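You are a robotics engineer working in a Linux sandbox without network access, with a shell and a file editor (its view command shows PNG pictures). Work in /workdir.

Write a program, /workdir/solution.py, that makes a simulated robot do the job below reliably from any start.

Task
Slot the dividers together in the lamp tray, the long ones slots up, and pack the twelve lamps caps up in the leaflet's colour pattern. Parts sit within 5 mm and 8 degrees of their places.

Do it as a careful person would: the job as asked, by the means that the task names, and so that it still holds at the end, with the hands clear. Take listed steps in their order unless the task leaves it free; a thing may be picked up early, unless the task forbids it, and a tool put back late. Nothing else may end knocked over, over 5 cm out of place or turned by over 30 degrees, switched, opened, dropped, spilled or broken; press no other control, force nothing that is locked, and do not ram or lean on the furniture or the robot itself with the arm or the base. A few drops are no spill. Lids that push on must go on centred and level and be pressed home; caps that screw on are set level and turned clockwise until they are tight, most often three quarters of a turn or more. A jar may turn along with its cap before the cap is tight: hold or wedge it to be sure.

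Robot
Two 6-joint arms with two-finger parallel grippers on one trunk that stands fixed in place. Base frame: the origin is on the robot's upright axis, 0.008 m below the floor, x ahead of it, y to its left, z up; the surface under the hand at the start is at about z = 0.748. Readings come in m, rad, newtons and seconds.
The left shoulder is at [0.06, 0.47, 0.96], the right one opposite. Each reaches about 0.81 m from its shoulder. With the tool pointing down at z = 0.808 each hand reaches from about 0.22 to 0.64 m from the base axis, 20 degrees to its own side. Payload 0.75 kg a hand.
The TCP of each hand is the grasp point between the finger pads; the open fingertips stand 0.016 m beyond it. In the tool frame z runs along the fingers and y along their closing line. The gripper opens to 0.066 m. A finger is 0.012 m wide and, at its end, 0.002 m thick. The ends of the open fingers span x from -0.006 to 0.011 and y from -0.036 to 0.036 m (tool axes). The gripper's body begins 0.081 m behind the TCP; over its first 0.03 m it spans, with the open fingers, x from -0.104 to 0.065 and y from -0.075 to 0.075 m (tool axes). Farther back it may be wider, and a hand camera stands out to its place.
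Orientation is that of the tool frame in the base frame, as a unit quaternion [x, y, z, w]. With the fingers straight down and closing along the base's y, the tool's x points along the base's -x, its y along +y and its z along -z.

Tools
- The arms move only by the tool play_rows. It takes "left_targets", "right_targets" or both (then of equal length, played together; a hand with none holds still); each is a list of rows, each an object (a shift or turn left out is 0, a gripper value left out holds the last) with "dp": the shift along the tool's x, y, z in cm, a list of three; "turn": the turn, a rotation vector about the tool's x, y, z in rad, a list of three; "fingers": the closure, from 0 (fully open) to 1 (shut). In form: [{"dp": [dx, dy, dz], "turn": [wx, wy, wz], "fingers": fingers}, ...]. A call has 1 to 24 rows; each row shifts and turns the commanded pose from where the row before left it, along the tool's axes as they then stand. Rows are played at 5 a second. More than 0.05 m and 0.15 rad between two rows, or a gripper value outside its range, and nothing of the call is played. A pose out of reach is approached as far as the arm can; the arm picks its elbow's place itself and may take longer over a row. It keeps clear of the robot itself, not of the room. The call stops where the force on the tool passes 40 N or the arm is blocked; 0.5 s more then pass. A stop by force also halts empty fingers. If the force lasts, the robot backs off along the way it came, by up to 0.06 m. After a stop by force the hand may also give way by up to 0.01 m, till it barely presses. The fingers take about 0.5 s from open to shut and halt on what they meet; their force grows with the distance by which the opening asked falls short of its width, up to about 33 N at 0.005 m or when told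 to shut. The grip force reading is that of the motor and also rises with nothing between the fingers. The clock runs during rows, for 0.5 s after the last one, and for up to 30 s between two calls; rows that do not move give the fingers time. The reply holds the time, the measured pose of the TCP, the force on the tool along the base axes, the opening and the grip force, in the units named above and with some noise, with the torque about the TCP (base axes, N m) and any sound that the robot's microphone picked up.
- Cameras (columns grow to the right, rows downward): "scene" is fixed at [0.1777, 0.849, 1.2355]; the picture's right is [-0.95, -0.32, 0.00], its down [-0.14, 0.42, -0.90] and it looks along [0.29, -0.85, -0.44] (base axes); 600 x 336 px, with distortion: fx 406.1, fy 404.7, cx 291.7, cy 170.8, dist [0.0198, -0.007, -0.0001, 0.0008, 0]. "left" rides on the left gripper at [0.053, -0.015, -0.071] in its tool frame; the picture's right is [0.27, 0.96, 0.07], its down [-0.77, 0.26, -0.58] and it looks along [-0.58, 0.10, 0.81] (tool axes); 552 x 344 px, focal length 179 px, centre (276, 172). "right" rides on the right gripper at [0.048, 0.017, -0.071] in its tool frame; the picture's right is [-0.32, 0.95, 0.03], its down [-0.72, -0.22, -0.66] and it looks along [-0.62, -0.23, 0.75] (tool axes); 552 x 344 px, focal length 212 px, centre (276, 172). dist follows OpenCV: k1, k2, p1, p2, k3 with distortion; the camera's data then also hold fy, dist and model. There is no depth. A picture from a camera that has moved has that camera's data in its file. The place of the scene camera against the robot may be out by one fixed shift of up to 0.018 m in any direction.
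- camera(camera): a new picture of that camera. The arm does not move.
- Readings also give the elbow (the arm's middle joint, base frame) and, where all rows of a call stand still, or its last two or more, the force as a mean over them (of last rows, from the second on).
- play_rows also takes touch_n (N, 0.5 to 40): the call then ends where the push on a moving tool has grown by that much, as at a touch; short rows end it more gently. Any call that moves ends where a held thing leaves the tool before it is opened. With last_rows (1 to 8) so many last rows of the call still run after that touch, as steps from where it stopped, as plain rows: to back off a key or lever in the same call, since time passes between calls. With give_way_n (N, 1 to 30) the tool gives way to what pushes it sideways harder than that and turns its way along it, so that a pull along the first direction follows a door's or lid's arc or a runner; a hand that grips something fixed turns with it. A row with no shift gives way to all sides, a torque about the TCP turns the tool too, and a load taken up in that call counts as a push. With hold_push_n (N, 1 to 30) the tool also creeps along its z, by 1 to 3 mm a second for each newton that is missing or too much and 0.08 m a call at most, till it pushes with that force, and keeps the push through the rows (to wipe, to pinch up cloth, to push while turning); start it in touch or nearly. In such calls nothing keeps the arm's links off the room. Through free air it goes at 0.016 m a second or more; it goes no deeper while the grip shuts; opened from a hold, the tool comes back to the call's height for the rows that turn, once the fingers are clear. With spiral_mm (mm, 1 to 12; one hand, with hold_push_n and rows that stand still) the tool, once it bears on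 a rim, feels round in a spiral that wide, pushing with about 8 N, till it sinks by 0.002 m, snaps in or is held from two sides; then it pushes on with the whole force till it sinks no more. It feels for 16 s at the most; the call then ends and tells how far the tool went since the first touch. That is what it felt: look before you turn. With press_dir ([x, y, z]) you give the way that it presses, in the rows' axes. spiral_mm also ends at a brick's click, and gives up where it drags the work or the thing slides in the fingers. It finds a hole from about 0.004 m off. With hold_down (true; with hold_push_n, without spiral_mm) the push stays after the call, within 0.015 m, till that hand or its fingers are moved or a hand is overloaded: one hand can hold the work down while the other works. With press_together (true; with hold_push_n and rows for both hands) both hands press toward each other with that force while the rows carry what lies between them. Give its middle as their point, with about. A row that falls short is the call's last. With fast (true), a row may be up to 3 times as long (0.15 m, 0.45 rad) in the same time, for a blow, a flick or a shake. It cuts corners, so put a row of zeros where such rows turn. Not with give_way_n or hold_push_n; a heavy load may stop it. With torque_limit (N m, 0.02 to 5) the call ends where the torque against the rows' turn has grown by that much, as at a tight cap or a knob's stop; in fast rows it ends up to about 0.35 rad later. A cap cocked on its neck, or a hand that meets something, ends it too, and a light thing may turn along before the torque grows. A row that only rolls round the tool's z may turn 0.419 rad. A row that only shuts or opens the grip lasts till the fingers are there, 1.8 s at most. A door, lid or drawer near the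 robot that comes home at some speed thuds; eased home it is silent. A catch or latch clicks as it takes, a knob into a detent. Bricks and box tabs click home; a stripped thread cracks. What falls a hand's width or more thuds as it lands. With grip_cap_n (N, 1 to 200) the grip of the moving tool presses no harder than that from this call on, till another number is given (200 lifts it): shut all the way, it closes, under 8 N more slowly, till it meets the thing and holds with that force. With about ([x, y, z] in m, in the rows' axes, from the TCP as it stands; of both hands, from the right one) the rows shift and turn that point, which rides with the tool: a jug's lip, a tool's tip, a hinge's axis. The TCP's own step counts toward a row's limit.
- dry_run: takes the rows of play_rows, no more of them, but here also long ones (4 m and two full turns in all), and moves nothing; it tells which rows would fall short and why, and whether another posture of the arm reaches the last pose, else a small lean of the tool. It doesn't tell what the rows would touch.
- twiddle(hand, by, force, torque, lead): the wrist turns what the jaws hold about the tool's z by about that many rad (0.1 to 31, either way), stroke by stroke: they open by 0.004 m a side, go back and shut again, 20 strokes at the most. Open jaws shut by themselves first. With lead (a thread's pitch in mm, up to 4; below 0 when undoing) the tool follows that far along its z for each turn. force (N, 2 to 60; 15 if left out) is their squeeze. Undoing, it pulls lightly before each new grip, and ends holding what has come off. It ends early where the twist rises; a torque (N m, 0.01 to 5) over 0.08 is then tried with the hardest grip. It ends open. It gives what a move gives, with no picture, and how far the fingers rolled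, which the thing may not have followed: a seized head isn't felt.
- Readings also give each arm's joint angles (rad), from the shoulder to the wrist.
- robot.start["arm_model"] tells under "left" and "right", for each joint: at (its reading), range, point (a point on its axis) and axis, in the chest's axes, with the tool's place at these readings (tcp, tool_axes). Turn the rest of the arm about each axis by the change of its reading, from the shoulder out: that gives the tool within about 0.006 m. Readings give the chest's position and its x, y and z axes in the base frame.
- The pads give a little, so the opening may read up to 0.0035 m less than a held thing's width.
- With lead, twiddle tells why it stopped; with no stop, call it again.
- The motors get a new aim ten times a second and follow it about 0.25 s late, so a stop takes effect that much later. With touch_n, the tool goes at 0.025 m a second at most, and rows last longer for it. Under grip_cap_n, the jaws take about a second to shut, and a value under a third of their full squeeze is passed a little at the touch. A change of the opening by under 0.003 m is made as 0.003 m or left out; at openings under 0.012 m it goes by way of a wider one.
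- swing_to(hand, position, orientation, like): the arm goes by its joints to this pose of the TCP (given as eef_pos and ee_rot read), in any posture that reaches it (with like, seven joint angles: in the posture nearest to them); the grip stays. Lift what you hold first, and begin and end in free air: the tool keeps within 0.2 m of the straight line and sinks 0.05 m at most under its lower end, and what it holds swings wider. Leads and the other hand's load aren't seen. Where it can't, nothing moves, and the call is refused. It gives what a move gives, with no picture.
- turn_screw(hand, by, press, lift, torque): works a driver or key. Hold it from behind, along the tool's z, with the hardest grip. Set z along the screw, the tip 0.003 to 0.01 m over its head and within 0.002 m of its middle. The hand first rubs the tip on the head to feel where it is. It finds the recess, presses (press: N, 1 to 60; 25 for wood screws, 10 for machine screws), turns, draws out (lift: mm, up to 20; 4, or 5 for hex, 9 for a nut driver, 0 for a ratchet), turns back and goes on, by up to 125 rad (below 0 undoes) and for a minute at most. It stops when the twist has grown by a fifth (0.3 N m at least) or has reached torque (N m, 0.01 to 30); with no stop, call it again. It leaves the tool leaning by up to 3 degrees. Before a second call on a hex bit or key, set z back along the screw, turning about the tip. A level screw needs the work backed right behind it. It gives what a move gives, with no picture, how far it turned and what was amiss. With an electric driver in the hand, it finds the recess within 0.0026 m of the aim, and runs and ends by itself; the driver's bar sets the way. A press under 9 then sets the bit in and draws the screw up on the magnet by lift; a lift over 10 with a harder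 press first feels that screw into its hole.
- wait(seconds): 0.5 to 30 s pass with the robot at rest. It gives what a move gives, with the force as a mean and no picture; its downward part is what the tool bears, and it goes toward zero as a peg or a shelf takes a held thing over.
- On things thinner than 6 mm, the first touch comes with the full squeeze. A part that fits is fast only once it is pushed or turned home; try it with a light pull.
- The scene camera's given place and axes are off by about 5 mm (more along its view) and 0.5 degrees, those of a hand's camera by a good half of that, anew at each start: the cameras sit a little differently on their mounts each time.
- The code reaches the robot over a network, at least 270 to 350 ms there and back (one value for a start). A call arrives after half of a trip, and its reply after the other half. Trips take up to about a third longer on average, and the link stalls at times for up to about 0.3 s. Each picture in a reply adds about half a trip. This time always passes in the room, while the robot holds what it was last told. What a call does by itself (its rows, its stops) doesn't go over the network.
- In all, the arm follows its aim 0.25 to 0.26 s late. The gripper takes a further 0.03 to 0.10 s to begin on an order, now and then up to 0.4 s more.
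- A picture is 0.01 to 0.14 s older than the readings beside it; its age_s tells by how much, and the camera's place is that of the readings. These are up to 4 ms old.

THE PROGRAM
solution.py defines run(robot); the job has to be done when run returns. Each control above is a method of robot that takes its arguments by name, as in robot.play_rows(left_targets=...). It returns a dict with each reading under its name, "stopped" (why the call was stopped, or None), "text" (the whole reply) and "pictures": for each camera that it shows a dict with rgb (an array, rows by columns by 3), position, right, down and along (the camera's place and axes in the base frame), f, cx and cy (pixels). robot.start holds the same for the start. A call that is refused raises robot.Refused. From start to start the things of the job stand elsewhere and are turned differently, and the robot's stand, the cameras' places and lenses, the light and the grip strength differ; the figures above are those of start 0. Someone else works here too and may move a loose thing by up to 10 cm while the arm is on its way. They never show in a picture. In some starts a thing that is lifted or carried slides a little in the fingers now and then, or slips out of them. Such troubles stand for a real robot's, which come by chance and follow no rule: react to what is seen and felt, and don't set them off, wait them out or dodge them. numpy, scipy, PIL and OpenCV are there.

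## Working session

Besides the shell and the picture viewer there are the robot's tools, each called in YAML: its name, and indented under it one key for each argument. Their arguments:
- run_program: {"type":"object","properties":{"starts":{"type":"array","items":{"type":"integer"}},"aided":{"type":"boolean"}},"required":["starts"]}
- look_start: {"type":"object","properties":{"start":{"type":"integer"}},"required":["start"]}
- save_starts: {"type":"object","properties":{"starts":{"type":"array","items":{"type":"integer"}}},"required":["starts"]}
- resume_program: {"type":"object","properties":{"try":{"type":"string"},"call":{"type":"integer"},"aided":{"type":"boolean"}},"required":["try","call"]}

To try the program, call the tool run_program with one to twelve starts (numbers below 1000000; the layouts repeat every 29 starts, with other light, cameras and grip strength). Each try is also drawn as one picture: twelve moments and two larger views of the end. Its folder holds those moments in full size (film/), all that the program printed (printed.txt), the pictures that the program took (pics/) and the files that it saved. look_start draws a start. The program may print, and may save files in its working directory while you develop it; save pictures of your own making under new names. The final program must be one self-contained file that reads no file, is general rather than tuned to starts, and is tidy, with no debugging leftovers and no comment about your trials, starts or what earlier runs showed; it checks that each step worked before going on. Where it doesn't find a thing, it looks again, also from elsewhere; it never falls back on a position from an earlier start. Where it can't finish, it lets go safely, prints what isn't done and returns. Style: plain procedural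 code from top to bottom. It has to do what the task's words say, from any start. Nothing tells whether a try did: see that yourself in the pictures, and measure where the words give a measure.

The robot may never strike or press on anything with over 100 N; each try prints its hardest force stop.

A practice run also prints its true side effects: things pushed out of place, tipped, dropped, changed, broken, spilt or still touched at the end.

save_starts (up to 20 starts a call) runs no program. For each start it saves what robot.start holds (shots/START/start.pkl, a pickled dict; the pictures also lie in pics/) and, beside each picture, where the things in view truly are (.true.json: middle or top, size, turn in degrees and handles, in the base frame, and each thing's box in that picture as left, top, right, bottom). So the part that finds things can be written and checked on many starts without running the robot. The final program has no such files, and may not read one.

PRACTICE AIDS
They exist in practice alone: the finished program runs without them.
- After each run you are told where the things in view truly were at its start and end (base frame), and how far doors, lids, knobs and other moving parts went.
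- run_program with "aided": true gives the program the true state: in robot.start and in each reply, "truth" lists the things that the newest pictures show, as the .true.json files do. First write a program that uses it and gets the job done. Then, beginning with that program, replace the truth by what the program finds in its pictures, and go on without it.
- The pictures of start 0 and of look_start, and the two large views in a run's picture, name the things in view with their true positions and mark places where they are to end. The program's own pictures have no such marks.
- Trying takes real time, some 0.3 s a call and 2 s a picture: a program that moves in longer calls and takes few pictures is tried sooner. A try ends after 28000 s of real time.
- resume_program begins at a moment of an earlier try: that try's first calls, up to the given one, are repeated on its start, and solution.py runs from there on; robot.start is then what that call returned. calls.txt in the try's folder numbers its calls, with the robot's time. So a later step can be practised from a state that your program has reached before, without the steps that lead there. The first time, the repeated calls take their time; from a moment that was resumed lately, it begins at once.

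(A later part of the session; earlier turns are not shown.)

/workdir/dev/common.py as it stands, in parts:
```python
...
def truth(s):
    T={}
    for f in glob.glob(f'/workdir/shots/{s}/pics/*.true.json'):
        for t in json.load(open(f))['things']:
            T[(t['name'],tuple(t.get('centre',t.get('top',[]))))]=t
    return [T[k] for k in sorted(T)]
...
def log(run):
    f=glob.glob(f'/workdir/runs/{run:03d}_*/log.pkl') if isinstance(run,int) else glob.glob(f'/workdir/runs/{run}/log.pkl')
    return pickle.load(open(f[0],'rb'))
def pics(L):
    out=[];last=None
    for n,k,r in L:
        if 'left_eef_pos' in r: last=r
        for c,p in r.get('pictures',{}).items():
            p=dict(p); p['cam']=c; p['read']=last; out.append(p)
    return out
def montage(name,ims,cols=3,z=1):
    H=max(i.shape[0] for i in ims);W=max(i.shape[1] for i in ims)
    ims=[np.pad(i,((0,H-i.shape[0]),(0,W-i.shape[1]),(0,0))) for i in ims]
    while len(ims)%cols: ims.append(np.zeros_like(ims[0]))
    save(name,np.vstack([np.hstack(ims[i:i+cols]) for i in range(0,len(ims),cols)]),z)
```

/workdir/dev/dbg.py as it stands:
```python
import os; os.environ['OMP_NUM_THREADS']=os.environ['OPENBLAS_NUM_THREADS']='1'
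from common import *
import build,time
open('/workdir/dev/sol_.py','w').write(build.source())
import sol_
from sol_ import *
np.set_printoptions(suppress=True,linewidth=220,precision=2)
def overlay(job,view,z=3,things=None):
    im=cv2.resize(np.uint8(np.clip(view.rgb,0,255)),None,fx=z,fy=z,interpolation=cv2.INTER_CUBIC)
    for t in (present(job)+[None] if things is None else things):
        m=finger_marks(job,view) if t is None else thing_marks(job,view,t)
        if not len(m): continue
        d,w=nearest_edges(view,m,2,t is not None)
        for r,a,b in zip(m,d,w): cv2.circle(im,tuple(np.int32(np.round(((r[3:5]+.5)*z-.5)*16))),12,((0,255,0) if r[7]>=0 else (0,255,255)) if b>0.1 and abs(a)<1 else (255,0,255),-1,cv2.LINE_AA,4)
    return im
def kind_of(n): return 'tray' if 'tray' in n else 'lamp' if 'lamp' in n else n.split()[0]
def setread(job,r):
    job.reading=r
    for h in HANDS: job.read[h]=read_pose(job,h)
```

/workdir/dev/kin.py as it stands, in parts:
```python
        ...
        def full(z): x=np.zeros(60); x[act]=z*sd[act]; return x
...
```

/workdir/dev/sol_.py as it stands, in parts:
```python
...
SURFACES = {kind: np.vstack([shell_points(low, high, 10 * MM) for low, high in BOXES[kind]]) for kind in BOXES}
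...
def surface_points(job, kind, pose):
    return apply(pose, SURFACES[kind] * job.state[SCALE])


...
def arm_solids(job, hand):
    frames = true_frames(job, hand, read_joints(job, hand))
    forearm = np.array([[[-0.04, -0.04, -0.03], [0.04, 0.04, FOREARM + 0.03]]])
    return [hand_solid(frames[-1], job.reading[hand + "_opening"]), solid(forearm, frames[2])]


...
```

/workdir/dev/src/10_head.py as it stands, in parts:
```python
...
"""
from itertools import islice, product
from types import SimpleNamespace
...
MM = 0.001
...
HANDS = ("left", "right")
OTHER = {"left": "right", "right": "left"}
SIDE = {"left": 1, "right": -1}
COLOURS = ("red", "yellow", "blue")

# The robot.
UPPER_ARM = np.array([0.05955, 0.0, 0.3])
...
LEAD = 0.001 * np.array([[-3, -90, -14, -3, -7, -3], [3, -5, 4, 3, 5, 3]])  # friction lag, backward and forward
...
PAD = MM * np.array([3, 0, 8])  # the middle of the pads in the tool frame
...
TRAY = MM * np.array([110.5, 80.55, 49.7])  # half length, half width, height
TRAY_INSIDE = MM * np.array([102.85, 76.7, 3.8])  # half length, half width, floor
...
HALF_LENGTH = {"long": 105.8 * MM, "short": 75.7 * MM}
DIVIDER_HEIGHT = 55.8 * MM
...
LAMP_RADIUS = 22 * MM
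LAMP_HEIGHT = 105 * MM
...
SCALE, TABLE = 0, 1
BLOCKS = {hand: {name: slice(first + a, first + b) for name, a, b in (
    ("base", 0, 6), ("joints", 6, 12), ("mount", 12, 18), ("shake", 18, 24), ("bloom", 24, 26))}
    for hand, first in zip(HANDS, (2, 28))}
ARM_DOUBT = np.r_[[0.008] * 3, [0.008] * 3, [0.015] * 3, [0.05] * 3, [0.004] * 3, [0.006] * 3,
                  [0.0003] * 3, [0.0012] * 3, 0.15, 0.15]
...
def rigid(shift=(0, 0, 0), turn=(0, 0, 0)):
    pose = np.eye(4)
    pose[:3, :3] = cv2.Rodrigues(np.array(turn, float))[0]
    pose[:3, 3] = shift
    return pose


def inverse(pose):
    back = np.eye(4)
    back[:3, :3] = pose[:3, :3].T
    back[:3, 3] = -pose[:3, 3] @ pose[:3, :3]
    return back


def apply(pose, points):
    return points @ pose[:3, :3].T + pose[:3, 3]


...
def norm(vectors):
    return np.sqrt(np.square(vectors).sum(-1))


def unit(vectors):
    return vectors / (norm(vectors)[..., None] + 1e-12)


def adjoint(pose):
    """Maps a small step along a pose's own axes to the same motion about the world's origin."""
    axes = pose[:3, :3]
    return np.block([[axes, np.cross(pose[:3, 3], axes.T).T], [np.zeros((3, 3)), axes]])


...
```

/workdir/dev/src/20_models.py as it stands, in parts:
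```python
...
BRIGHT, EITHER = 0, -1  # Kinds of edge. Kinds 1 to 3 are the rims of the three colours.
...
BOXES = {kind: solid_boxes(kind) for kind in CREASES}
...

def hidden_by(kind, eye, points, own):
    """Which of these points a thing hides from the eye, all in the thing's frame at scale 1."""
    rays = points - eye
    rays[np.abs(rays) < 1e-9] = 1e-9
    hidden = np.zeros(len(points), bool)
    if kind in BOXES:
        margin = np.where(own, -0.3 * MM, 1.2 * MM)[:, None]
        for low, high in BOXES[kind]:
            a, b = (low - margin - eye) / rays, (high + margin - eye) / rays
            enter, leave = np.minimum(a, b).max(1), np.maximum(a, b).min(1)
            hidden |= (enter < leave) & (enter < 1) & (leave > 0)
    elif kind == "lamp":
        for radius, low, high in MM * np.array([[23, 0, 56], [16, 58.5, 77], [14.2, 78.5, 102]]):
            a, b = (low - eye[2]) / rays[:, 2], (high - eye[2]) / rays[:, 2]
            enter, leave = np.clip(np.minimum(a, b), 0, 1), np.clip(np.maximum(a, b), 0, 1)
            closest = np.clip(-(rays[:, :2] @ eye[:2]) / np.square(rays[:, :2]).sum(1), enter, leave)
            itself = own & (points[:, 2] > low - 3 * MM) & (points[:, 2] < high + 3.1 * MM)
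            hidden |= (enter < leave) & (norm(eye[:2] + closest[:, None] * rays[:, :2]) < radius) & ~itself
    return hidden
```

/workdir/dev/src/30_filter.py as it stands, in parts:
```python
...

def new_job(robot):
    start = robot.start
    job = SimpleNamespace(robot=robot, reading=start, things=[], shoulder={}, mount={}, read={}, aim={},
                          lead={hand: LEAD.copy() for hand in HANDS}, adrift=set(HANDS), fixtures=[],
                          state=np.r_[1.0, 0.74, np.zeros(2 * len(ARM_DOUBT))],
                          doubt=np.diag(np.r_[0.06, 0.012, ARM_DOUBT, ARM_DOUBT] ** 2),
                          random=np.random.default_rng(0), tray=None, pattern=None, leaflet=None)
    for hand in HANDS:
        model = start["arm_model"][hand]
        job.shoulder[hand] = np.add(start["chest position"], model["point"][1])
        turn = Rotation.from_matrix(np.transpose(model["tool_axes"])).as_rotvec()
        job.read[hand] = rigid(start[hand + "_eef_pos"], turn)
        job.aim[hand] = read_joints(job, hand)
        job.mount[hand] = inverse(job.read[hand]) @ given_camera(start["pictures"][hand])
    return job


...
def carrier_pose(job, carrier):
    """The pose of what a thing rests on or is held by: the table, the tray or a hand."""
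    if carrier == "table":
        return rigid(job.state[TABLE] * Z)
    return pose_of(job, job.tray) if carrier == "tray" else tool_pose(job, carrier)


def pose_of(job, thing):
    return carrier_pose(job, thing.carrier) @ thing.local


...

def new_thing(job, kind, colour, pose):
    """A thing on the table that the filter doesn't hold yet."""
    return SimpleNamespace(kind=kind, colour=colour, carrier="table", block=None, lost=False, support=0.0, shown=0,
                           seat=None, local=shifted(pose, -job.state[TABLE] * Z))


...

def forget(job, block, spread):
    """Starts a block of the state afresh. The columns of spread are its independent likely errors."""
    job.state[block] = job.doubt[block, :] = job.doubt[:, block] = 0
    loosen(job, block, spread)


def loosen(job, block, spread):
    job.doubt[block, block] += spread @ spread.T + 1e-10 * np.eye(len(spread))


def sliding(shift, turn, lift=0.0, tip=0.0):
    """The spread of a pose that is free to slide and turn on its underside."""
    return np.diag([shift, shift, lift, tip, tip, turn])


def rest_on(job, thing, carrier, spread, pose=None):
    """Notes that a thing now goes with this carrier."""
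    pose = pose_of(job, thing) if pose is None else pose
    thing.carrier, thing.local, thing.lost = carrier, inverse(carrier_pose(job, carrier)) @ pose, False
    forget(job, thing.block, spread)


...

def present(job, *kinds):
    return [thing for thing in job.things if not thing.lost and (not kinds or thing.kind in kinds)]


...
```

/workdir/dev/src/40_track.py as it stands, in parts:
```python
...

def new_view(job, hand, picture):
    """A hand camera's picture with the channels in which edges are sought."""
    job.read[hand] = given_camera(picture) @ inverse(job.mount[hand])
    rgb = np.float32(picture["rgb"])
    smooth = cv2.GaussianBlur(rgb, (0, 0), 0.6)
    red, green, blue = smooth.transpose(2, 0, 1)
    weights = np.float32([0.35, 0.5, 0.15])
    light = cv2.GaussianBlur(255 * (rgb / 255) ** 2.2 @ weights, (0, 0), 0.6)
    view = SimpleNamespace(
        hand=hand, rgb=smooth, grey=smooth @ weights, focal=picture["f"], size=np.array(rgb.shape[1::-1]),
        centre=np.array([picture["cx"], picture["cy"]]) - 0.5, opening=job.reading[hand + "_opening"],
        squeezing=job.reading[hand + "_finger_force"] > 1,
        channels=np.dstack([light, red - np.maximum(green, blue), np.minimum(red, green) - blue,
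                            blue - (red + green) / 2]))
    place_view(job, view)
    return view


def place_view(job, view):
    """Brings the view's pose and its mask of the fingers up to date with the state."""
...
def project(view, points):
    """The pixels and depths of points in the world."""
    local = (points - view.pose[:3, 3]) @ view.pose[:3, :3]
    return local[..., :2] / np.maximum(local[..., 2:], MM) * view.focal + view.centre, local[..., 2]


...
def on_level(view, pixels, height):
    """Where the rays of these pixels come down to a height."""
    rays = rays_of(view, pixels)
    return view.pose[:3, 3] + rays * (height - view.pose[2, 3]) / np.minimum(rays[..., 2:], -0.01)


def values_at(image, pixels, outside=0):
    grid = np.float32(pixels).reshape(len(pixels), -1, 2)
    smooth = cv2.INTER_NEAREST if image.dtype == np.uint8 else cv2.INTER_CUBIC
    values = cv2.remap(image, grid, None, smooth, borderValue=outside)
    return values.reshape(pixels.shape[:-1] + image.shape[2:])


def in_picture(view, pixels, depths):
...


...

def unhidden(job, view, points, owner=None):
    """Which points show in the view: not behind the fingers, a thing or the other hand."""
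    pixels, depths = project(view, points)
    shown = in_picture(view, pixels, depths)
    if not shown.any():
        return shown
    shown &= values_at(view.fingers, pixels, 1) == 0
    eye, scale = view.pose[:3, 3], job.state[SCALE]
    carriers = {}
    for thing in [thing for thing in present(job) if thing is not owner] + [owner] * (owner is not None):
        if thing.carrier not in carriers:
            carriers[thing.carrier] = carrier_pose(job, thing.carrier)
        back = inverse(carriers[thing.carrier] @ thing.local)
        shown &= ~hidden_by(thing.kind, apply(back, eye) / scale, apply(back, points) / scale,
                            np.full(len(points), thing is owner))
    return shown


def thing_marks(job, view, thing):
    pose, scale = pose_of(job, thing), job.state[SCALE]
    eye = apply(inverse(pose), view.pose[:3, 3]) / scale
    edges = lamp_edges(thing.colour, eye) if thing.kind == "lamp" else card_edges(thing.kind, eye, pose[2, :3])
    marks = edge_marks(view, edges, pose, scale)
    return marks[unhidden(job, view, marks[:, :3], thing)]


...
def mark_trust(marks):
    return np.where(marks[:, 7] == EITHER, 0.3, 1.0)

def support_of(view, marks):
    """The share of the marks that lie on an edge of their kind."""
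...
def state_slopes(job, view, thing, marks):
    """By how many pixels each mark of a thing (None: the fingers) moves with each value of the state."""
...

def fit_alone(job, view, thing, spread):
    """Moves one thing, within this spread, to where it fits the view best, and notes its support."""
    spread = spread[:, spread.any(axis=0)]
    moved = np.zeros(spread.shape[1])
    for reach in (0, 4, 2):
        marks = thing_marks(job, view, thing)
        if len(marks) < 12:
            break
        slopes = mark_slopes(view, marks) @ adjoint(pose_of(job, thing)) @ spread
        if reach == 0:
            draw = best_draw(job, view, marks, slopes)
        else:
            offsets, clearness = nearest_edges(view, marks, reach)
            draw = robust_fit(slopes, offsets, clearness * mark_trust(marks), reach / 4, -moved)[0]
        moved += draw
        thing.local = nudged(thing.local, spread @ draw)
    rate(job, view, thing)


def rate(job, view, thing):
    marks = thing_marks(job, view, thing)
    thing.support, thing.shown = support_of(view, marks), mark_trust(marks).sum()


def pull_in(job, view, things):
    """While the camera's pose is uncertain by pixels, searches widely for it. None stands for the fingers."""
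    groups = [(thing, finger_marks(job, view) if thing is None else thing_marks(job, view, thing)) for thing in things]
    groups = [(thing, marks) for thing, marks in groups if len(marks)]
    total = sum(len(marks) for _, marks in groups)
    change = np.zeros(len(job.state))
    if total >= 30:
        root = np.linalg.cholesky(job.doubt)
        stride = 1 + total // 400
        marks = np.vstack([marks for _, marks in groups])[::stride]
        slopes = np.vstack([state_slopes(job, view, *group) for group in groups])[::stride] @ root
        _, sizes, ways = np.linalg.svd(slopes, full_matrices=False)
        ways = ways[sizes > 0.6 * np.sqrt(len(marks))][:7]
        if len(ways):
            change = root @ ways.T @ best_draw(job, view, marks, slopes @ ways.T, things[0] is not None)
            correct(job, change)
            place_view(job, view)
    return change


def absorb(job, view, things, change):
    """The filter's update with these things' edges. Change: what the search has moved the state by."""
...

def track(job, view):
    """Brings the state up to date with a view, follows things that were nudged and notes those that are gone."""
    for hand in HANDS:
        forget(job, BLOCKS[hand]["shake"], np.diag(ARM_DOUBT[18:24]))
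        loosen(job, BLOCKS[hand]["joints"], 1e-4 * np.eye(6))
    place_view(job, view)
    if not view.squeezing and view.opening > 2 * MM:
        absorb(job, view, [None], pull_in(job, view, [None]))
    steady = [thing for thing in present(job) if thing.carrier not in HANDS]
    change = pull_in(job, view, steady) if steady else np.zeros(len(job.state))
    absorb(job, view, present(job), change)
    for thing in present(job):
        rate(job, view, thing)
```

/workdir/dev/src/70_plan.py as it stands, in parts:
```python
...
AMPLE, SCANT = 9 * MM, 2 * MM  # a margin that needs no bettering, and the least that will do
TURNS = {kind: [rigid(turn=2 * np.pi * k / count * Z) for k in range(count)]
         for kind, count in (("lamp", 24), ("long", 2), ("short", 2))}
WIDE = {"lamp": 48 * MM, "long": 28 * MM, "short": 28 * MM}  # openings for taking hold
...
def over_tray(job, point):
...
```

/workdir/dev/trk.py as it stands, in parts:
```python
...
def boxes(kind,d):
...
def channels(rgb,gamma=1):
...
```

View /workdir/view/a.png

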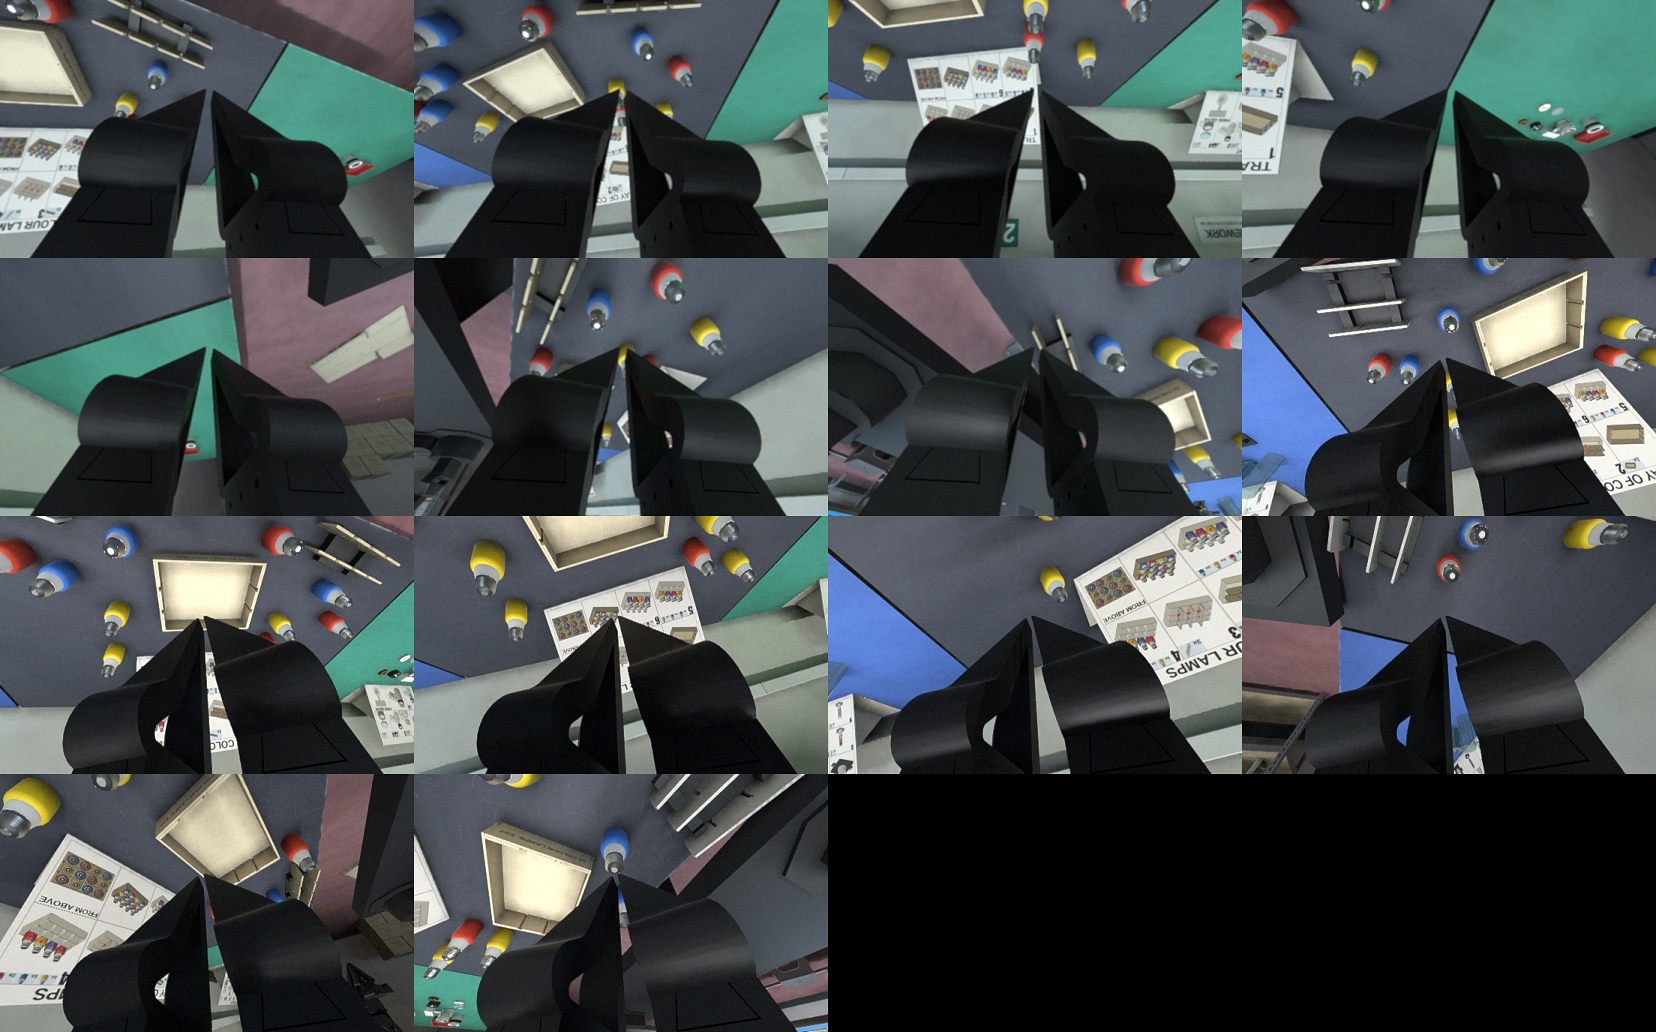

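```bash
cd /workdir/dev; python3 - <<'E'
def cut(s,a,b,new=''):
    i=s.index(a); j=s.index(b,i) if b else len(s); return s[:i]+new+s[j:]
p='src/10_head.py'; s=open(p).read()
s=s.replace('''COLOURS = ("red", "yellow", "blue")
''','''COLOURS = ("red", "yellow", "blue")
KINDS = ("tray",) + 2 * ("long",) + 3 * ("short",) + 12 * ("lamp",)
''')
open(p,'w').write(s)

p='src/20_models.py'; s=open(p).read()
s=cut(s,'def hidden_by',None,'''def behind_boxes(boxes, eye, points, margin):
    """Which points these boxes, grown by a margin, hide from the eye."""
    rays = points - eye + 1e-9
    a, b = (boxes[:, :1] - margin - eye) / rays, (boxes[:, 1:] + margin - eye) / rays
    enter, leave = np.minimum(a, b).max(2), np.maximum(a, b).min(2)
    return ((enter < leave) & (enter < 1) & (leave > 0)).any(0)


def hidden_by(kind, eye, points, own):
    """Which points a thing hides from the eye, all in the thing's frame at scale 1. Own: they lie on it."""
    if kind in BOXES:
        return behind_boxes(BOXES[kind], eye, points, -0.3 * MM if own else 1.2 * MM)
    rays = points - eye + 1e-9
    hidden = np.zeros(len(points), bool)
    for radius, low, high in MM * np.array([[23, 0, 56], [16, 58.5, 77], [14.2, 78.5, 102]]):
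        a, b = (low - eye[2]) / rays[:, 2], (high - eye[2]) / rays[:, 2]
        enter, leave = np.clip(np.minimum(a, b), 0, 1), np.clip(np.maximum(a, b), 0, 1)
        closest = np.clip(-(rays[:, :2] @ eye[:2]) / np.square(rays[:, :2]).sum(1), enter, leave)
        itself = own & (points[:, 2] > low - 3 * MM) & (points[:, 2] < high + 3.1 * MM)
        hidden |= (enter < leave) & (norm(eye[:2] + closest[:, None] * rays[:, :2]) < radius) & ~itself
    return hidden
''')
open(p,'w').write(s)

p='src/30_filter.py'; s=open(p).read()
s=cut(s,'def new_job','    for hand in HANDS:','''def new_job(robot):
    """All that the program knows. Every thing starts as lost."""
    start = robot.start
    doubt = np.r_[0.06, 0.012, ARM_DOUBT, ARM_DOUBT]
    things = [SimpleNamespace(kind=kind, colour=None, carrier="table", local=np.eye(4), lost=True, sightings=0,
                              misses=0, support=0.0, shown=0.0, block=slice(first, first + 6))
              for kind, first in zip(KINDS, count(len(doubt), 6))]
    doubt = np.r_[doubt, np.full(6 * len(things), MM)]
    job = SimpleNamespace(robot=robot, reading=start, read={}, aim={}, shoulder={}, mount={}, adrift=set(HANDS),
                          lead={hand: LEAD.copy() for hand in HANDS}, random=np.random.default_rng(0),
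                          state=np.r_[1.0, 0.742, np.zeros(len(doubt) - 2)], doubt=np.diag(doubt ** 2),
                          things=things, tray=things[0], fixtures=[], leaflet=None, pattern=None, ground=None)
''')
s=cut(s,'def new_thing','def forget')
s=s.replace('''    thing.carrier, thing.local, thing.lost = carrier, inverse(carrier_pose(job, carrier)) @ pose, False
''','''    thing.local = inverse(carrier_pose(job, carrier)) @ pose
    thing.carrier, thing.lost, thing.misses = carrier, False, 0
''')
s=s.replace('''def present(job''','''def snapshot(job):
    return job.state.copy(), job.doubt.copy(), [dict(vars(thing)) for thing in job.things]


def restore(job, saved):
    job.state, job.doubt = saved[0].copy(), saved[1].copy()
    for thing, values in zip(job.things, saved[2]):
        vars(thing).update(values)


def middle_of(job, thing):
    height = {"lamp": LAMP_HEIGHT, "tray": TRAY[2]}.get(thing.kind, DIVIDER_HEIGHT)
    return apply(pose_of(job, thing), height / 2 * job.state[SCALE] * Z)


def present(job''')
s=s.replace('''def rest_on(''','''def slipping(thing, shift, turn):
    """The spread of a held thing that is free to slide and turn between the pads."""
    across = 0.4 if thing.kind == "lamp" else 0.1
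    spread = np.diag([shift, 0.1 * shift, shift, across * turn, turn, across * turn])
    return adjoint(inverse(thing.local) @ rigid(PAD)) @ spread


def rest_on(''')
open(p,'w').write(s)

p='src/40_track.py'; s=open(p).read()
s=s.replace('''    place_view(job, view)
    return view''','''    view.colours = np.clip(view.channels[..., 1:] / (view.grey[..., None] + 8) * 5 - 1.7, 0, 1)
    place_view(job, view)
    return view''')
s=cut(s,'def unhidden','def thing_marks','''def unhidden(job, view, points, owner=None):
    """Which points show in the view: not behind the fingers, the other arm, the leaflet or a thing."""
    pixels, depths = project(view, points)
    shown = in_picture(view, pixels, depths)
    if not shown.any():
        return shown
    shown &= values_at(view.fingers, pixels, 1) == 0
    eye, scale = view.pose[:3, 3], job.state[SCALE]
    for screen in view.screens:
        shown &= ~behind_boxes(screen.boxes, apply(screen.back, eye), apply(screen.back, points), 3 * MM)
    carriers = {carrier: carrier_pose(job, carrier) for carrier in {thing.carrier for thing in present(job)}}
    for thing in present(job):
        back = inverse(carriers[thing.carrier] @ thing.local)
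        shown &= ~hidden_by(thing.kind, apply(back, eye) / scale, apply(back, points) / scale, thing is owner)
    return shown


''')
s=s.replace('''        squeezing=job.reading[hand + "_finger_force"] > 1,
''','''        squeezing=job.reading[hand + "_finger_force"] > 1, screens=arm_solids(job, OTHER[hand]) + job.fixtures[:1],
''')
s=cut(s,'def fit_alone','def pull_in','''def rate(job, view, thing):
    """Notes how much of a thing should show in the view, and how well the picture bears that out."""
    marks = thing_marks(job, view, thing)
    thing.support, thing.shown = support_of(view, marks), mark_trust(marks).sum()
    rims = marks[marks[:, 7] > 0]
    if len(rims):
        tint = values_at(view.colours, rims[:, 3:5] + 3 * rims[:, 5:7])[:, COLOURS.index(thing.colour)]
        thing.support *= min(1, 0.3 + 2 * tint.mean())
    elif thing.kind == "lamp":
        thing.shown = min(thing.shown, PLAIN - 1)


def is_seen(thing):
    """Whether the last view showed the thing plainly where it is thought to be."""
    return not thing.lost and thing.shown >= PLAIN and thing.support >= SUPPORTED


''')
s=s.replace('''def new_view(''','''PLAIN = 12  # so many marks of a thing have to show for a verdict on it
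SUPPORTED = 0.6  # and this share of them has to lie on edges


def new_view(''')
s=cut(s,'def track(',None,'''def fit(job, view, things):
    absorb(job, view, things, pull_in(job, view, things))


def trial(job, view, thing, pose, carrier, spread, sighted=False):
    """Fits a thing afresh from a pose. Gives the support and the resulting state, and leaves the state as it was.

    Sighted: the pose comes from this view, so it tells where the thing is in the picture and not on the table.
    """
    before = snapshot(job)
    rest_on(job, thing, carrier, spread, pose)
    if sighted:
        loosen(job, thing.block, np.vstack([0.1 * pose[:2, :3].T, np.zeros((3, 2))]))
        middle = middle_of(job, thing)
        pixel, depth = project(view, middle)
        slopes = state_slopes(job, view, thing, np.c_[[np.r_[middle, pixel]] * 2, np.eye(2), [EITHER] * 2])
        gain = job.doubt @ slopes.T
        job.doubt -= gain @ np.linalg.solve(slopes @ gain + np.eye(2) * (7 * MM * view.focal / depth) ** 2, gain.T)
    fit(job, view, [thing] + [other for other in present(job) if thing is job.tray and other.carrier == "tray"])
    rate(job, view, thing)
    result = thing.support * (thing.shown >= PLAIN), snapshot(job)
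    restore(job, before)
    place_view(job, view)
    return result


def adopt(job, view, trials, least):
    """Takes over the best of these trials if it has this much support."""
    best = 0, None
    for result in trials:
        best = max(best, result, key=lambda entry: entry[0])
        if best[0] > 0.88:
            break
    if best[0] >= least:
        restore(job, best[1])
        place_view(job, view)
    return best[0] >= least


def follow_up(job, view, thing):
    """Seeks a thing that fits badly close to where it was."""
    if thing.carrier in HANDS:
        spreads = [slipping(thing, 3 * MM, 0.06), slipping(thing, 7 * MM, 0.25)]
    elif thing is job.tray:
        spreads = [sliding(3 * MM, 0.03), sliding(12 * MM, 0.1)]
    else:
        spreads = [sliding(4 * MM, 0.04, MM, 0.02), sliding(9 * MM, 0.1, 5 * MM, 0.1)]
    pose = pose_of(job, thing)
    adopt(job, view, (trial(job, view, thing, pose, thing.carrier, spread) for spread in spreads),
          max(SUPPORTED + 0.05, thing.support + 0.15))


def sight_doubt(job, view):
    """By how many pixels the uncertain pose of the camera moves the things that it should show."""
    doubts = []
    for thing in present(job):
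        marks = thing_marks(job, view, thing)
        if len(marks) and thing.carrier not in HANDS:
            slopes = state_slopes(job, view, thing, marks)
            doubts.append(np.sqrt((slopes @ job.doubt * slopes).sum(1).mean()))
    return min(doubts, default=0.0)


def track(job, view):
    """Brings the state up to date with a view, follows things that were nudged and notes those that are gone.

    False where the view couldn't be matched to what is known.
    """
    for hand in HANDS:
        forget(job, BLOCKS[hand]["shake"], np.diag(ARM_DOUBT[18:24]))
        loosen(job, BLOCKS[hand]["joints"], 1e-4 * np.eye(6))
    for thing in present(job):
        loosen(job, thing.block, slipping(thing, MM, 0.015) if thing.carrier in HANDS else sliding(0.2 * MM, 0.002))
    place_view(job, view)
    if not view.squeezing and view.opening > 2 * MM:
        fit(job, view, [None])
    before, unsure = snapshot(job), job.pattern is None and sight_doubt(job, view) > 1.5
    absorb(job, view, present(job), pull_in(job, view, [thing for thing in present(job) if thing.carrier not in HANDS]))
    for thing in present(job):
        rate(job, view, thing)
    if unsure and sum(thing.shown * (thing.support - 0.55) for thing in present(job)) < 8:
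        restore(job, before)
        return False
    for thing in present(job):
        if thing.carrier == "tray":
            rate(job, view, thing)
        if thing.shown >= PLAIN and thing.support < 0.72 and not (thing.carrier == "tray" and job.tray.misses):
            follow_up(job, view, thing)
        if is_seen(thing):
            thing.sightings, thing.misses = thing.sightings + 1, 0
        elif thing.shown >= 1.5 * PLAIN and thing.support < 0.4 and not (thing.carrier == "tray" and job.tray.misses):
            thing.misses += 1 if thing.support > 0.2 or thing.carrier == "tray" else 2
            thing.lost = thing.misses >= 2 and thing.carrier not in HANDS
    return True
''')
s=s.replace("things[0] is not None))","groups[0][0] is not None))")
open(p,'w').write(s)
p='src/70_plan.py'; s=open(p).read()
s=s.replace('''rigid(turn=2 * np.pi * k / count * Z) for k in range(count)]
         for kind, count in''','''rigid(turn=2 * np.pi * k / ways * Z) for k in range(ways)]
         for kind, ways in''')
open(p,'w').write(s)
E
sed -i 's/^from itertools import islice, product/from itertools import islice, product/; ' src/10_head.py
sed -i 's/zip(KINDS, count(len(doubt), 6))/zip(KINDS, len(doubt) + 6 * np.arange(len(KINDS)))/' src/30_filter.py
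cat > src/60_find.py <<'E'
# ---------------------------------------------------------------- finding things in a picture

AREA = np.array([[0.1, -0.78], [0.88, 0.78]])  # the part of the table that is searched


def from_above(view, image, height, cell):
    """An image of the view laid onto a level, rows along x and columns along y, and where it is valid."""
    xs, ys = (np.arange(low, high, cell) for low, high in AREA.T)
    points = np.stack(np.broadcast_arrays(xs[:, None], ys, height), axis=-1)
    pixels, depths = project(view, points)
    steep = norm(points - view.pose[:3, 3]) < 2.2 * (view.pose[2, 3] - height)
    valid = in_picture(view, pixels, depths) & (values_at(view.fingers, pixels, 1) == 0) & steep
    return values_at(image, pixels), np.float32(valid)


def peaks(scores, size, least, most):
    """The indices of the highest local maxima."""
    found = np.argwhere((scores == ndimage.maximum_filter(scores, size, mode="wrap")) & (scores > least))
    return found[np.argsort(-scores[tuple(found.T)])][:most]


def unexplained(job, view, kinds, part=slice(None)):
    """A mask that leaves out the known things of these kinds and the leaflet."""
    mask = np.ones(view.grey.shape, np.uint8)
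    shapes = [surface_points(job, thing.kind, pose_of(job, thing))[part] for thing in present(job, *kinds)]
    for points in shapes + ([leaflet_points(job, job.leaflet, LEAFLET_GRID)] if job.leaflet is not None else []):
        pixels, depths = project(view, points)
        if (depths > 0.03).sum() > 2:
            cv2.fillConvexPoly(mask, cv2.convexHull(np.int32(pixels[depths > 0.03])), 0)
    return np.float32(cv2.erode(mask, np.ones((5, 5))))


def colour_spots(job, view):
    """Lamp-sized patches of colour that no known lamp accounts for: colour and pixel."""
    height, cell = job.state[TABLE] + 30 * MM, 4 * MM
    tints, valid = from_above(view, view.colours * unexplained(job, view, ["lamp"])[..., None], height, cell)
    spots = []
    for colour, tint in zip(COLOURS, tints.transpose(2, 0, 1) * valid):
        scores = cv2.GaussianBlur(tint, (0, 0), 3.5) - cv2.GaussianBlur(tint, (0, 0), 14)
        spots += [(scores[tuple(index)], colour, project(view, np.r_[AREA[0] + cell * index, height])[0])
                  for index in peaks(scores, 7, 0.15, 8)]
    return [spot[1:] for spot in sorted(spots, key=lambda spot: -spot[0])]


def lamp_likeness(job, view, colour, middles, axes):
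    """A quick score for lamps with their bodies at these points: coloured there, not around it, and a pale neck."""
    across = unit(np.cross(axes, middles - view.pose[:3, 3]))
    along = unit(np.cross(middles - view.pose[:3, 3], across))
    slope = np.abs((axes * unit(middles - view.pose[:3, 3])).sum(1))[:, None]

    def pixels(*places):
        offsets = [up * axes + side * across + end * slope * along for up, side, end in places]
        return project(view, middles[:, None] + MM * job.state[SCALE] * np.stack(offsets, axis=1))[0]

    tint = np.ascontiguousarray(view.colours[..., COLOURS.index(colour)])
    pale = np.clip(view.grey / 90 - 0.5, 0, 1) * (1 - view.colours.max(2))
    body = pixels(*product((-20, 0, 20), (-18, 18), (0,)), (-24, 0, -17))
    around = pixels(*product((-20, 0, 20), (-28, 28), (0,)), (-34, 0, -24), (50, 0, 0), (65, 0, 0))
    neck = pixels((34, -14, 0), (34, 14, 0), (40, -11, -6), (40, 11, -6), (40, 0, -12))
    return values_at(tint, body).mean(1) - 0.7 * values_at(tint, around).mean(1) + 0.4 * values_at(pale, neck).mean(1)


def lamp_trials(job, view, lamp, pixel):
    """Trials of a lamp at a spot of colour: standing, and then lying or leaning."""
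    scale, table, number = job.state[SCALE], job.state[TABLE], 1500
    in_tray = not job.tray.lost and over_tray(job, on_level(view, pixel, table + 55 * MM))
    for standing in (True, False)[:1 + (lamp.sightings > 2)]:
        axes = np.tile(Z, (number, 1))
        heights = np.full((number, 1), (29 * MM + in_tray * TRAY_INSIDE[2]) * scale)
        if not standing:
            raised = job.random.random((number, 1)) < (0.9 if in_tray else 0.25)
            axes = unit(job.random.normal(size=(number, 3)) * np.where(raised, 1, [1, 1, 0]))
            heights = (LAMP_RADIUS + raised * job.random.uniform(0, 0.075, (number, 1))) * scale
        middles = on_level(view, pixel, table + heights) + job.random.normal(size=(number, 3)) * [0.012, 0.012, 0]
        scores = lamp_likeness(job, view, lamp.colour, middles, axes)
        for best in np.argsort(-scores)[:1 if standing else 4]:
            if scores[best] > (0.3 if in_tray else 0.55):
                pose = rigid(middles[best] - 29 * MM * scale * axes[best],
                             unit(np.cross(Z, axes[best])) * np.arccos(axes[best, 2]))
                spread = sliding(0, 0) if standing else adjoint(rigid(29 * MM * Z)) @ sliding(0.01, 0, 0.01, 0.25)
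                yield trial(job, view, lamp, pose, "tray" if in_tray else "table", spread, sighted=True)


def rim_guesses(job, view, kind, mask):
    """Poses of the tray or of a standing divider whose top edges lie on thin bright lines."""
    scale, cell, angles = job.state[SCALE], 2.5 * MM, np.arange(0, 180, 3)
    foot = job.state[TABLE] + (0 if kind == "tray" else 4 * MM)
    height = foot + scale * (TRAY[2] if kind == "tray" else DIVIDER_HEIGHT)
    image, valid = from_above(view, np.dstack([np.log(view.grey + 10), mask]), height, cell)
    image[..., 1] = cv2.erode(valid, np.ones((5, 5))) * (image[..., 1] > 0.5)
    rows, columns = valid.shape
    side = int(np.hypot(rows, columns))
    scores = []
    for angle in angles:
        turn = cv2.getRotationMatrix2D((columns / 2, rows / 2), 90 - int(angle), 1)
        turn[:, 2] += (side - columns) / 2, (side - rows) / 2
        light, usable = cv2.split(cv2.blur(cv2.warpAffine(image, turn, (side, side)), (5, 1)))
        steps = [np.clip((light - np.roll(light, shift, 0)) / 0.25, -1, 1) for shift in (-2, 2)]
        ridge = np.maximum(np.minimum(*steps), 0) * usable
        if kind == "tray":
            half, width = np.int32(np.round((TRAY[:2] - 3 * MM) * scale / cell))
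            ends = [np.clip((light - np.roll(light, shift, 1)) / 0.25, -1, 1) for shift in (-4, 4)]
            sides = cv2.dilate(cv2.blur(sum(steps) * usable, (2 * half - 9, 1)), np.ones((7, 1)))
            ends = cv2.dilate(cv2.blur(sum(ends) * usable, (1, 2 * width - 9)), np.ones((1, 9)))
            score = sum(np.roll(sides, a * width, 0) + np.roll(ends, a * half, 1) for a in (-1, 1)) / 8
            score = cv2.blur(score, (5, 5))
        else:
            half = round(HALF_LENGTH[kind] * scale / cell)
            ridge = cv2.GaussianBlur(cv2.dilate(ridge, np.ones((3, 1))), (1, 3), 0)
            beyond = cv2.blur(ridge, (9, 1))
            score = cv2.blur(ridge, (2 * half + 1, 1)) - 0.3 * sum(np.roll(beyond, a * (half + 7), 1) for a in (-1, 1))
        scores.append(cv2.warpAffine(score, turn, (columns, rows), flags=cv2.WARP_INVERSE_MAP | cv2.INTER_LINEAR))
    return [rigid(np.r_[AREA[0] + cell * index[1:], foot], np.radians(angles[index[0]]) * Z)
            for index in peaks(np.array(scores), (7, 13, 13), 0.4 if kind == "tray" else 0.5, 4)]


def shows_whole(job, view, kind, pose):
    """Whether enough of a cardboard part's top shows to tell its length."""
    points = surface_points(job, kind, pose)[SURFACES[kind][:, 2] == SURFACES[kind][:, 2].max()]
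    shown = unhidden(job, view, points + 3 * MM * Z)
    return shown.mean() > 0.7 and (kind == "tray" or shown[[0, -1]].all())


def missing(job, *kinds):
    return [thing for thing in job.things if thing.lost and (not kinds or thing.kind in kinds)]


def discover(job, view):
    """Seeks the lost things in a view: where they last were, and then anywhere."""
    for thing in missing(job):
        if thing.sightings > 2 and thing.carrier not in HANDS:
            rate(job, view, thing)
            taken = any(norm(middle_of(job, other) - middle_of(job, thing)) < 0.02 for other in present(job, thing.kind))
            if thing.shown >= PLAIN and thing.support >= 0.7 and not taken:
                thing.lost, thing.misses = False, 0
    for colour, pixel in colour_spots(job, view) if missing(job, "lamp") else ():
        lamps = [lamp for lamp in missing(job, "lamp") if lamp.colour == colour or lamp.sightings <= 2]
        if lamps and values_at(unexplained(job, view, ["lamp"], slice(96)), pixel[None])[0] > 0.5:
            lamp = max(lamps, key=lambda lamp: lamp.sightings)
            lamp.colour = colour
            adopt(job, view, lamp_trials(job, view, lamp, pixel), 0.75)
    for kind in BOXES:
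        if missing(job, kind) and (kind == "tray" or not job.tray.lost):
            spread = sliding(0, 0.05) if kind == "tray" else sliding(0, 0.03, 3 * MM, 0.02)
            for pose in rim_guesses(job, view, kind, unexplained(job, view, ["tray"])):
                clear = all(np.abs(apply(inverse(pose), pose_of(job, other)[:3, 3])[:2] / [0.1, 0.02]).max() > 1
                            for other in present(job, "long", "short") if other.carrier == "table")
                if missing(job, kind) and clear and shows_whole(job, view, kind, pose):
                    adopt(job, view, [trial(job, view, missing(job, kind)[0], pose, "table", spread, True)], 0.72)
E
cat > tsurvey.py <<'E'
from dbg import *
import sys
def run_one(name,verbose=False,upto=17):
    L=log(name); job=new_job(SimpleNamespace(start=L[0][2])); P=pics(L); t0=time.time(); hist=[]; ims=[]; views=[]
    for i,p in list(enumerate(P))[1:upto]:
        setread(job,p['read']); v=new_view(job,p['cam'],p); ok=track(job,v)
        if i>2 and ok: discover(job,v)
        if i>2: hist.append(''.join('%x'%len(present(job,k)) for k in('tray','long','short','lamp'))+('' if ok else '!'))
        if verbose and i>2: ims.append(overlay(job,v,1))
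    T=L[0][2].get('truth') or truth(int(name.split('start')[1])%29); E=[]
    for t in T:
        c=[x for x in present(job,kind_of(t['name'])) if x.colour in(None,t['name'].split()[0])]
        E.append(min(((middle_of(job,x)-t['centre']) for x in c),key=norm,default=np.ones(3)))
    E=np.array(E)*1e3; A=np.c_[np.ones(len(T)),[t['centre'][:2] for t in T]]; R=E-A@np.linalg.lstsq(A,E,rcond=None)[0]
    print(name,'%.0fs'%(time.time()-t0),' '.join(hist),'| mean',E.mean(0),'res %.1f'%norm(R).max(),'scale %.3f/%.3f'%(job.state[0],max(t['size'][0] for t in T)/.221),'min sight',min(t.sightings for t in job.things))
    if verbose: montage('a.png',ims,3,1)
    return job,P
if __name__=='__main__':
    for n in sys.argv[1:]: run_one(n.strip('/').split('/')[-1],len(sys.argv)==2)
E
python3 tsurvey.py ../runs/012_*
```

```text
012_start31 9s 1204 1239 123b 123b 123b 123b 123b 123c 123c 123c 123c 123c 123c 123c | mean [-2.79 -7.86  2.12] res 1.0 scale 0.951/0.955 min sight 2
012_start35 8s 1205 123b 123c 123c 123c 123c 123c 123c 123c 123c 123c 123c 123c 123c | mean [ 3.35 13.29  2.15] res 39.0 scale 1.067/1.072 min sight 3Traceback (most recent call last):
  File "/workdir/dev/tsurvey.py", line 19, in <module>
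    for n in sys.argv[1:]: run_one(n.strip('/').split('/')[-1],len(sys.argv)==2)
                           ~~~~~~~^^^^^^^^^^^^^^^^^^^^^^^^^^^^^^^^^^^^^^^^^^^^^^
  File "/workdir/dev/tsurvey.py", line 6, in run_one
    setread(job,p['read']); v=new_view(job,p['cam'],p); ok=track(job,v)
                                                           ~~~~~^^^^^^^
  File "/workdir/dev/sol_.py", line 796, in track
    absorb(job, view, present(job), pull_in(job, view, [thing for thing in present(job) if thing.carrier not in HANDS]))
                                    ~~~~~~~^^^^^^^^^^^^^^^^^^^^^^^^^^^^^^^^^^^^^^^^^^^^^^^^^^^^^^^^^^^^^^^^^^^^^^^^^^^^
  File "/workdir/dev/sol_.py", line 685, in pull_in
    _, sizes, ways = np.linalg.svd(slopes, full_matrices=False)
                     ~~~~~~~~~~~~~^^^^^^^^^^^^^^^^^^^^^^^^^^^^^
    u, s, vh = gufunc(a, signature=signature)
               ~~~~~~^^^^^^^^^^^^^^^^^^^^^^^^
    raise LinAlgError("SVD did not converge")
numpy.linalg.LinAlgError: SVD did not converge
```

```bash
cd /workdir/dev; python3 -W error tsurvey.py ../runs/012_start38 2>&1 | tail -12; python3 - <<'E'
from tsurvey import *
job,P=run_one('012_start35',True)
for t in job.things[:6]: print(t.kind,middle_of(job,t)*1e3,t.sightings)
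E
```

```text
  File "/workdir/dev/sol_.py", line 796, in track
    absorb(job, view, present(job), pull_in(job, view, [thing for thing in present(job) if thing.carrier not in HANDS]))
                                    ~~~~~~~^^^^^^^^^^^^^^^^^^^^^^^^^^^^^^^^^^^^^^^^^^^^^^^^^^^^^^^^^^^^^^^^^^^^^^^^^^^^
  File "/workdir/dev/sol_.py", line 685, in pull_in
    _, sizes, ways = np.linalg.svd(slopes, full_matrices=False)
                     ~~~~~~~~~~~~~^^^^^^^^^^^^^^^^^^^^^^^^^^^^^
    u, s, vh = gufunc(a, signature=signature)
               ~~~~~~^^^^^^^^^^^^^^^^^^^^^^^^
    raise LinAlgError("SVD did not converge")
numpy.linalg.LinAlgError: SVD did not converge
012_start35 10s 1205 123b 123c 123c 123c 123c 123c 123c 123c 123c 123c 123c 123c 123c | mean [ 3.35 13.29  2.15] res 39.0 scale 1.067/1.072 min sight 3
tray [457.17 118.47 763.73] 9
long [329.23 402.03 772.13] 3
long [285.69 390.76 772.21] 3
short [ 441.01 -193.13  771.57] 4
short [ 388.66 -159.14  771.89] 4
short [ 352.66 -211.04  771.66] 4
```

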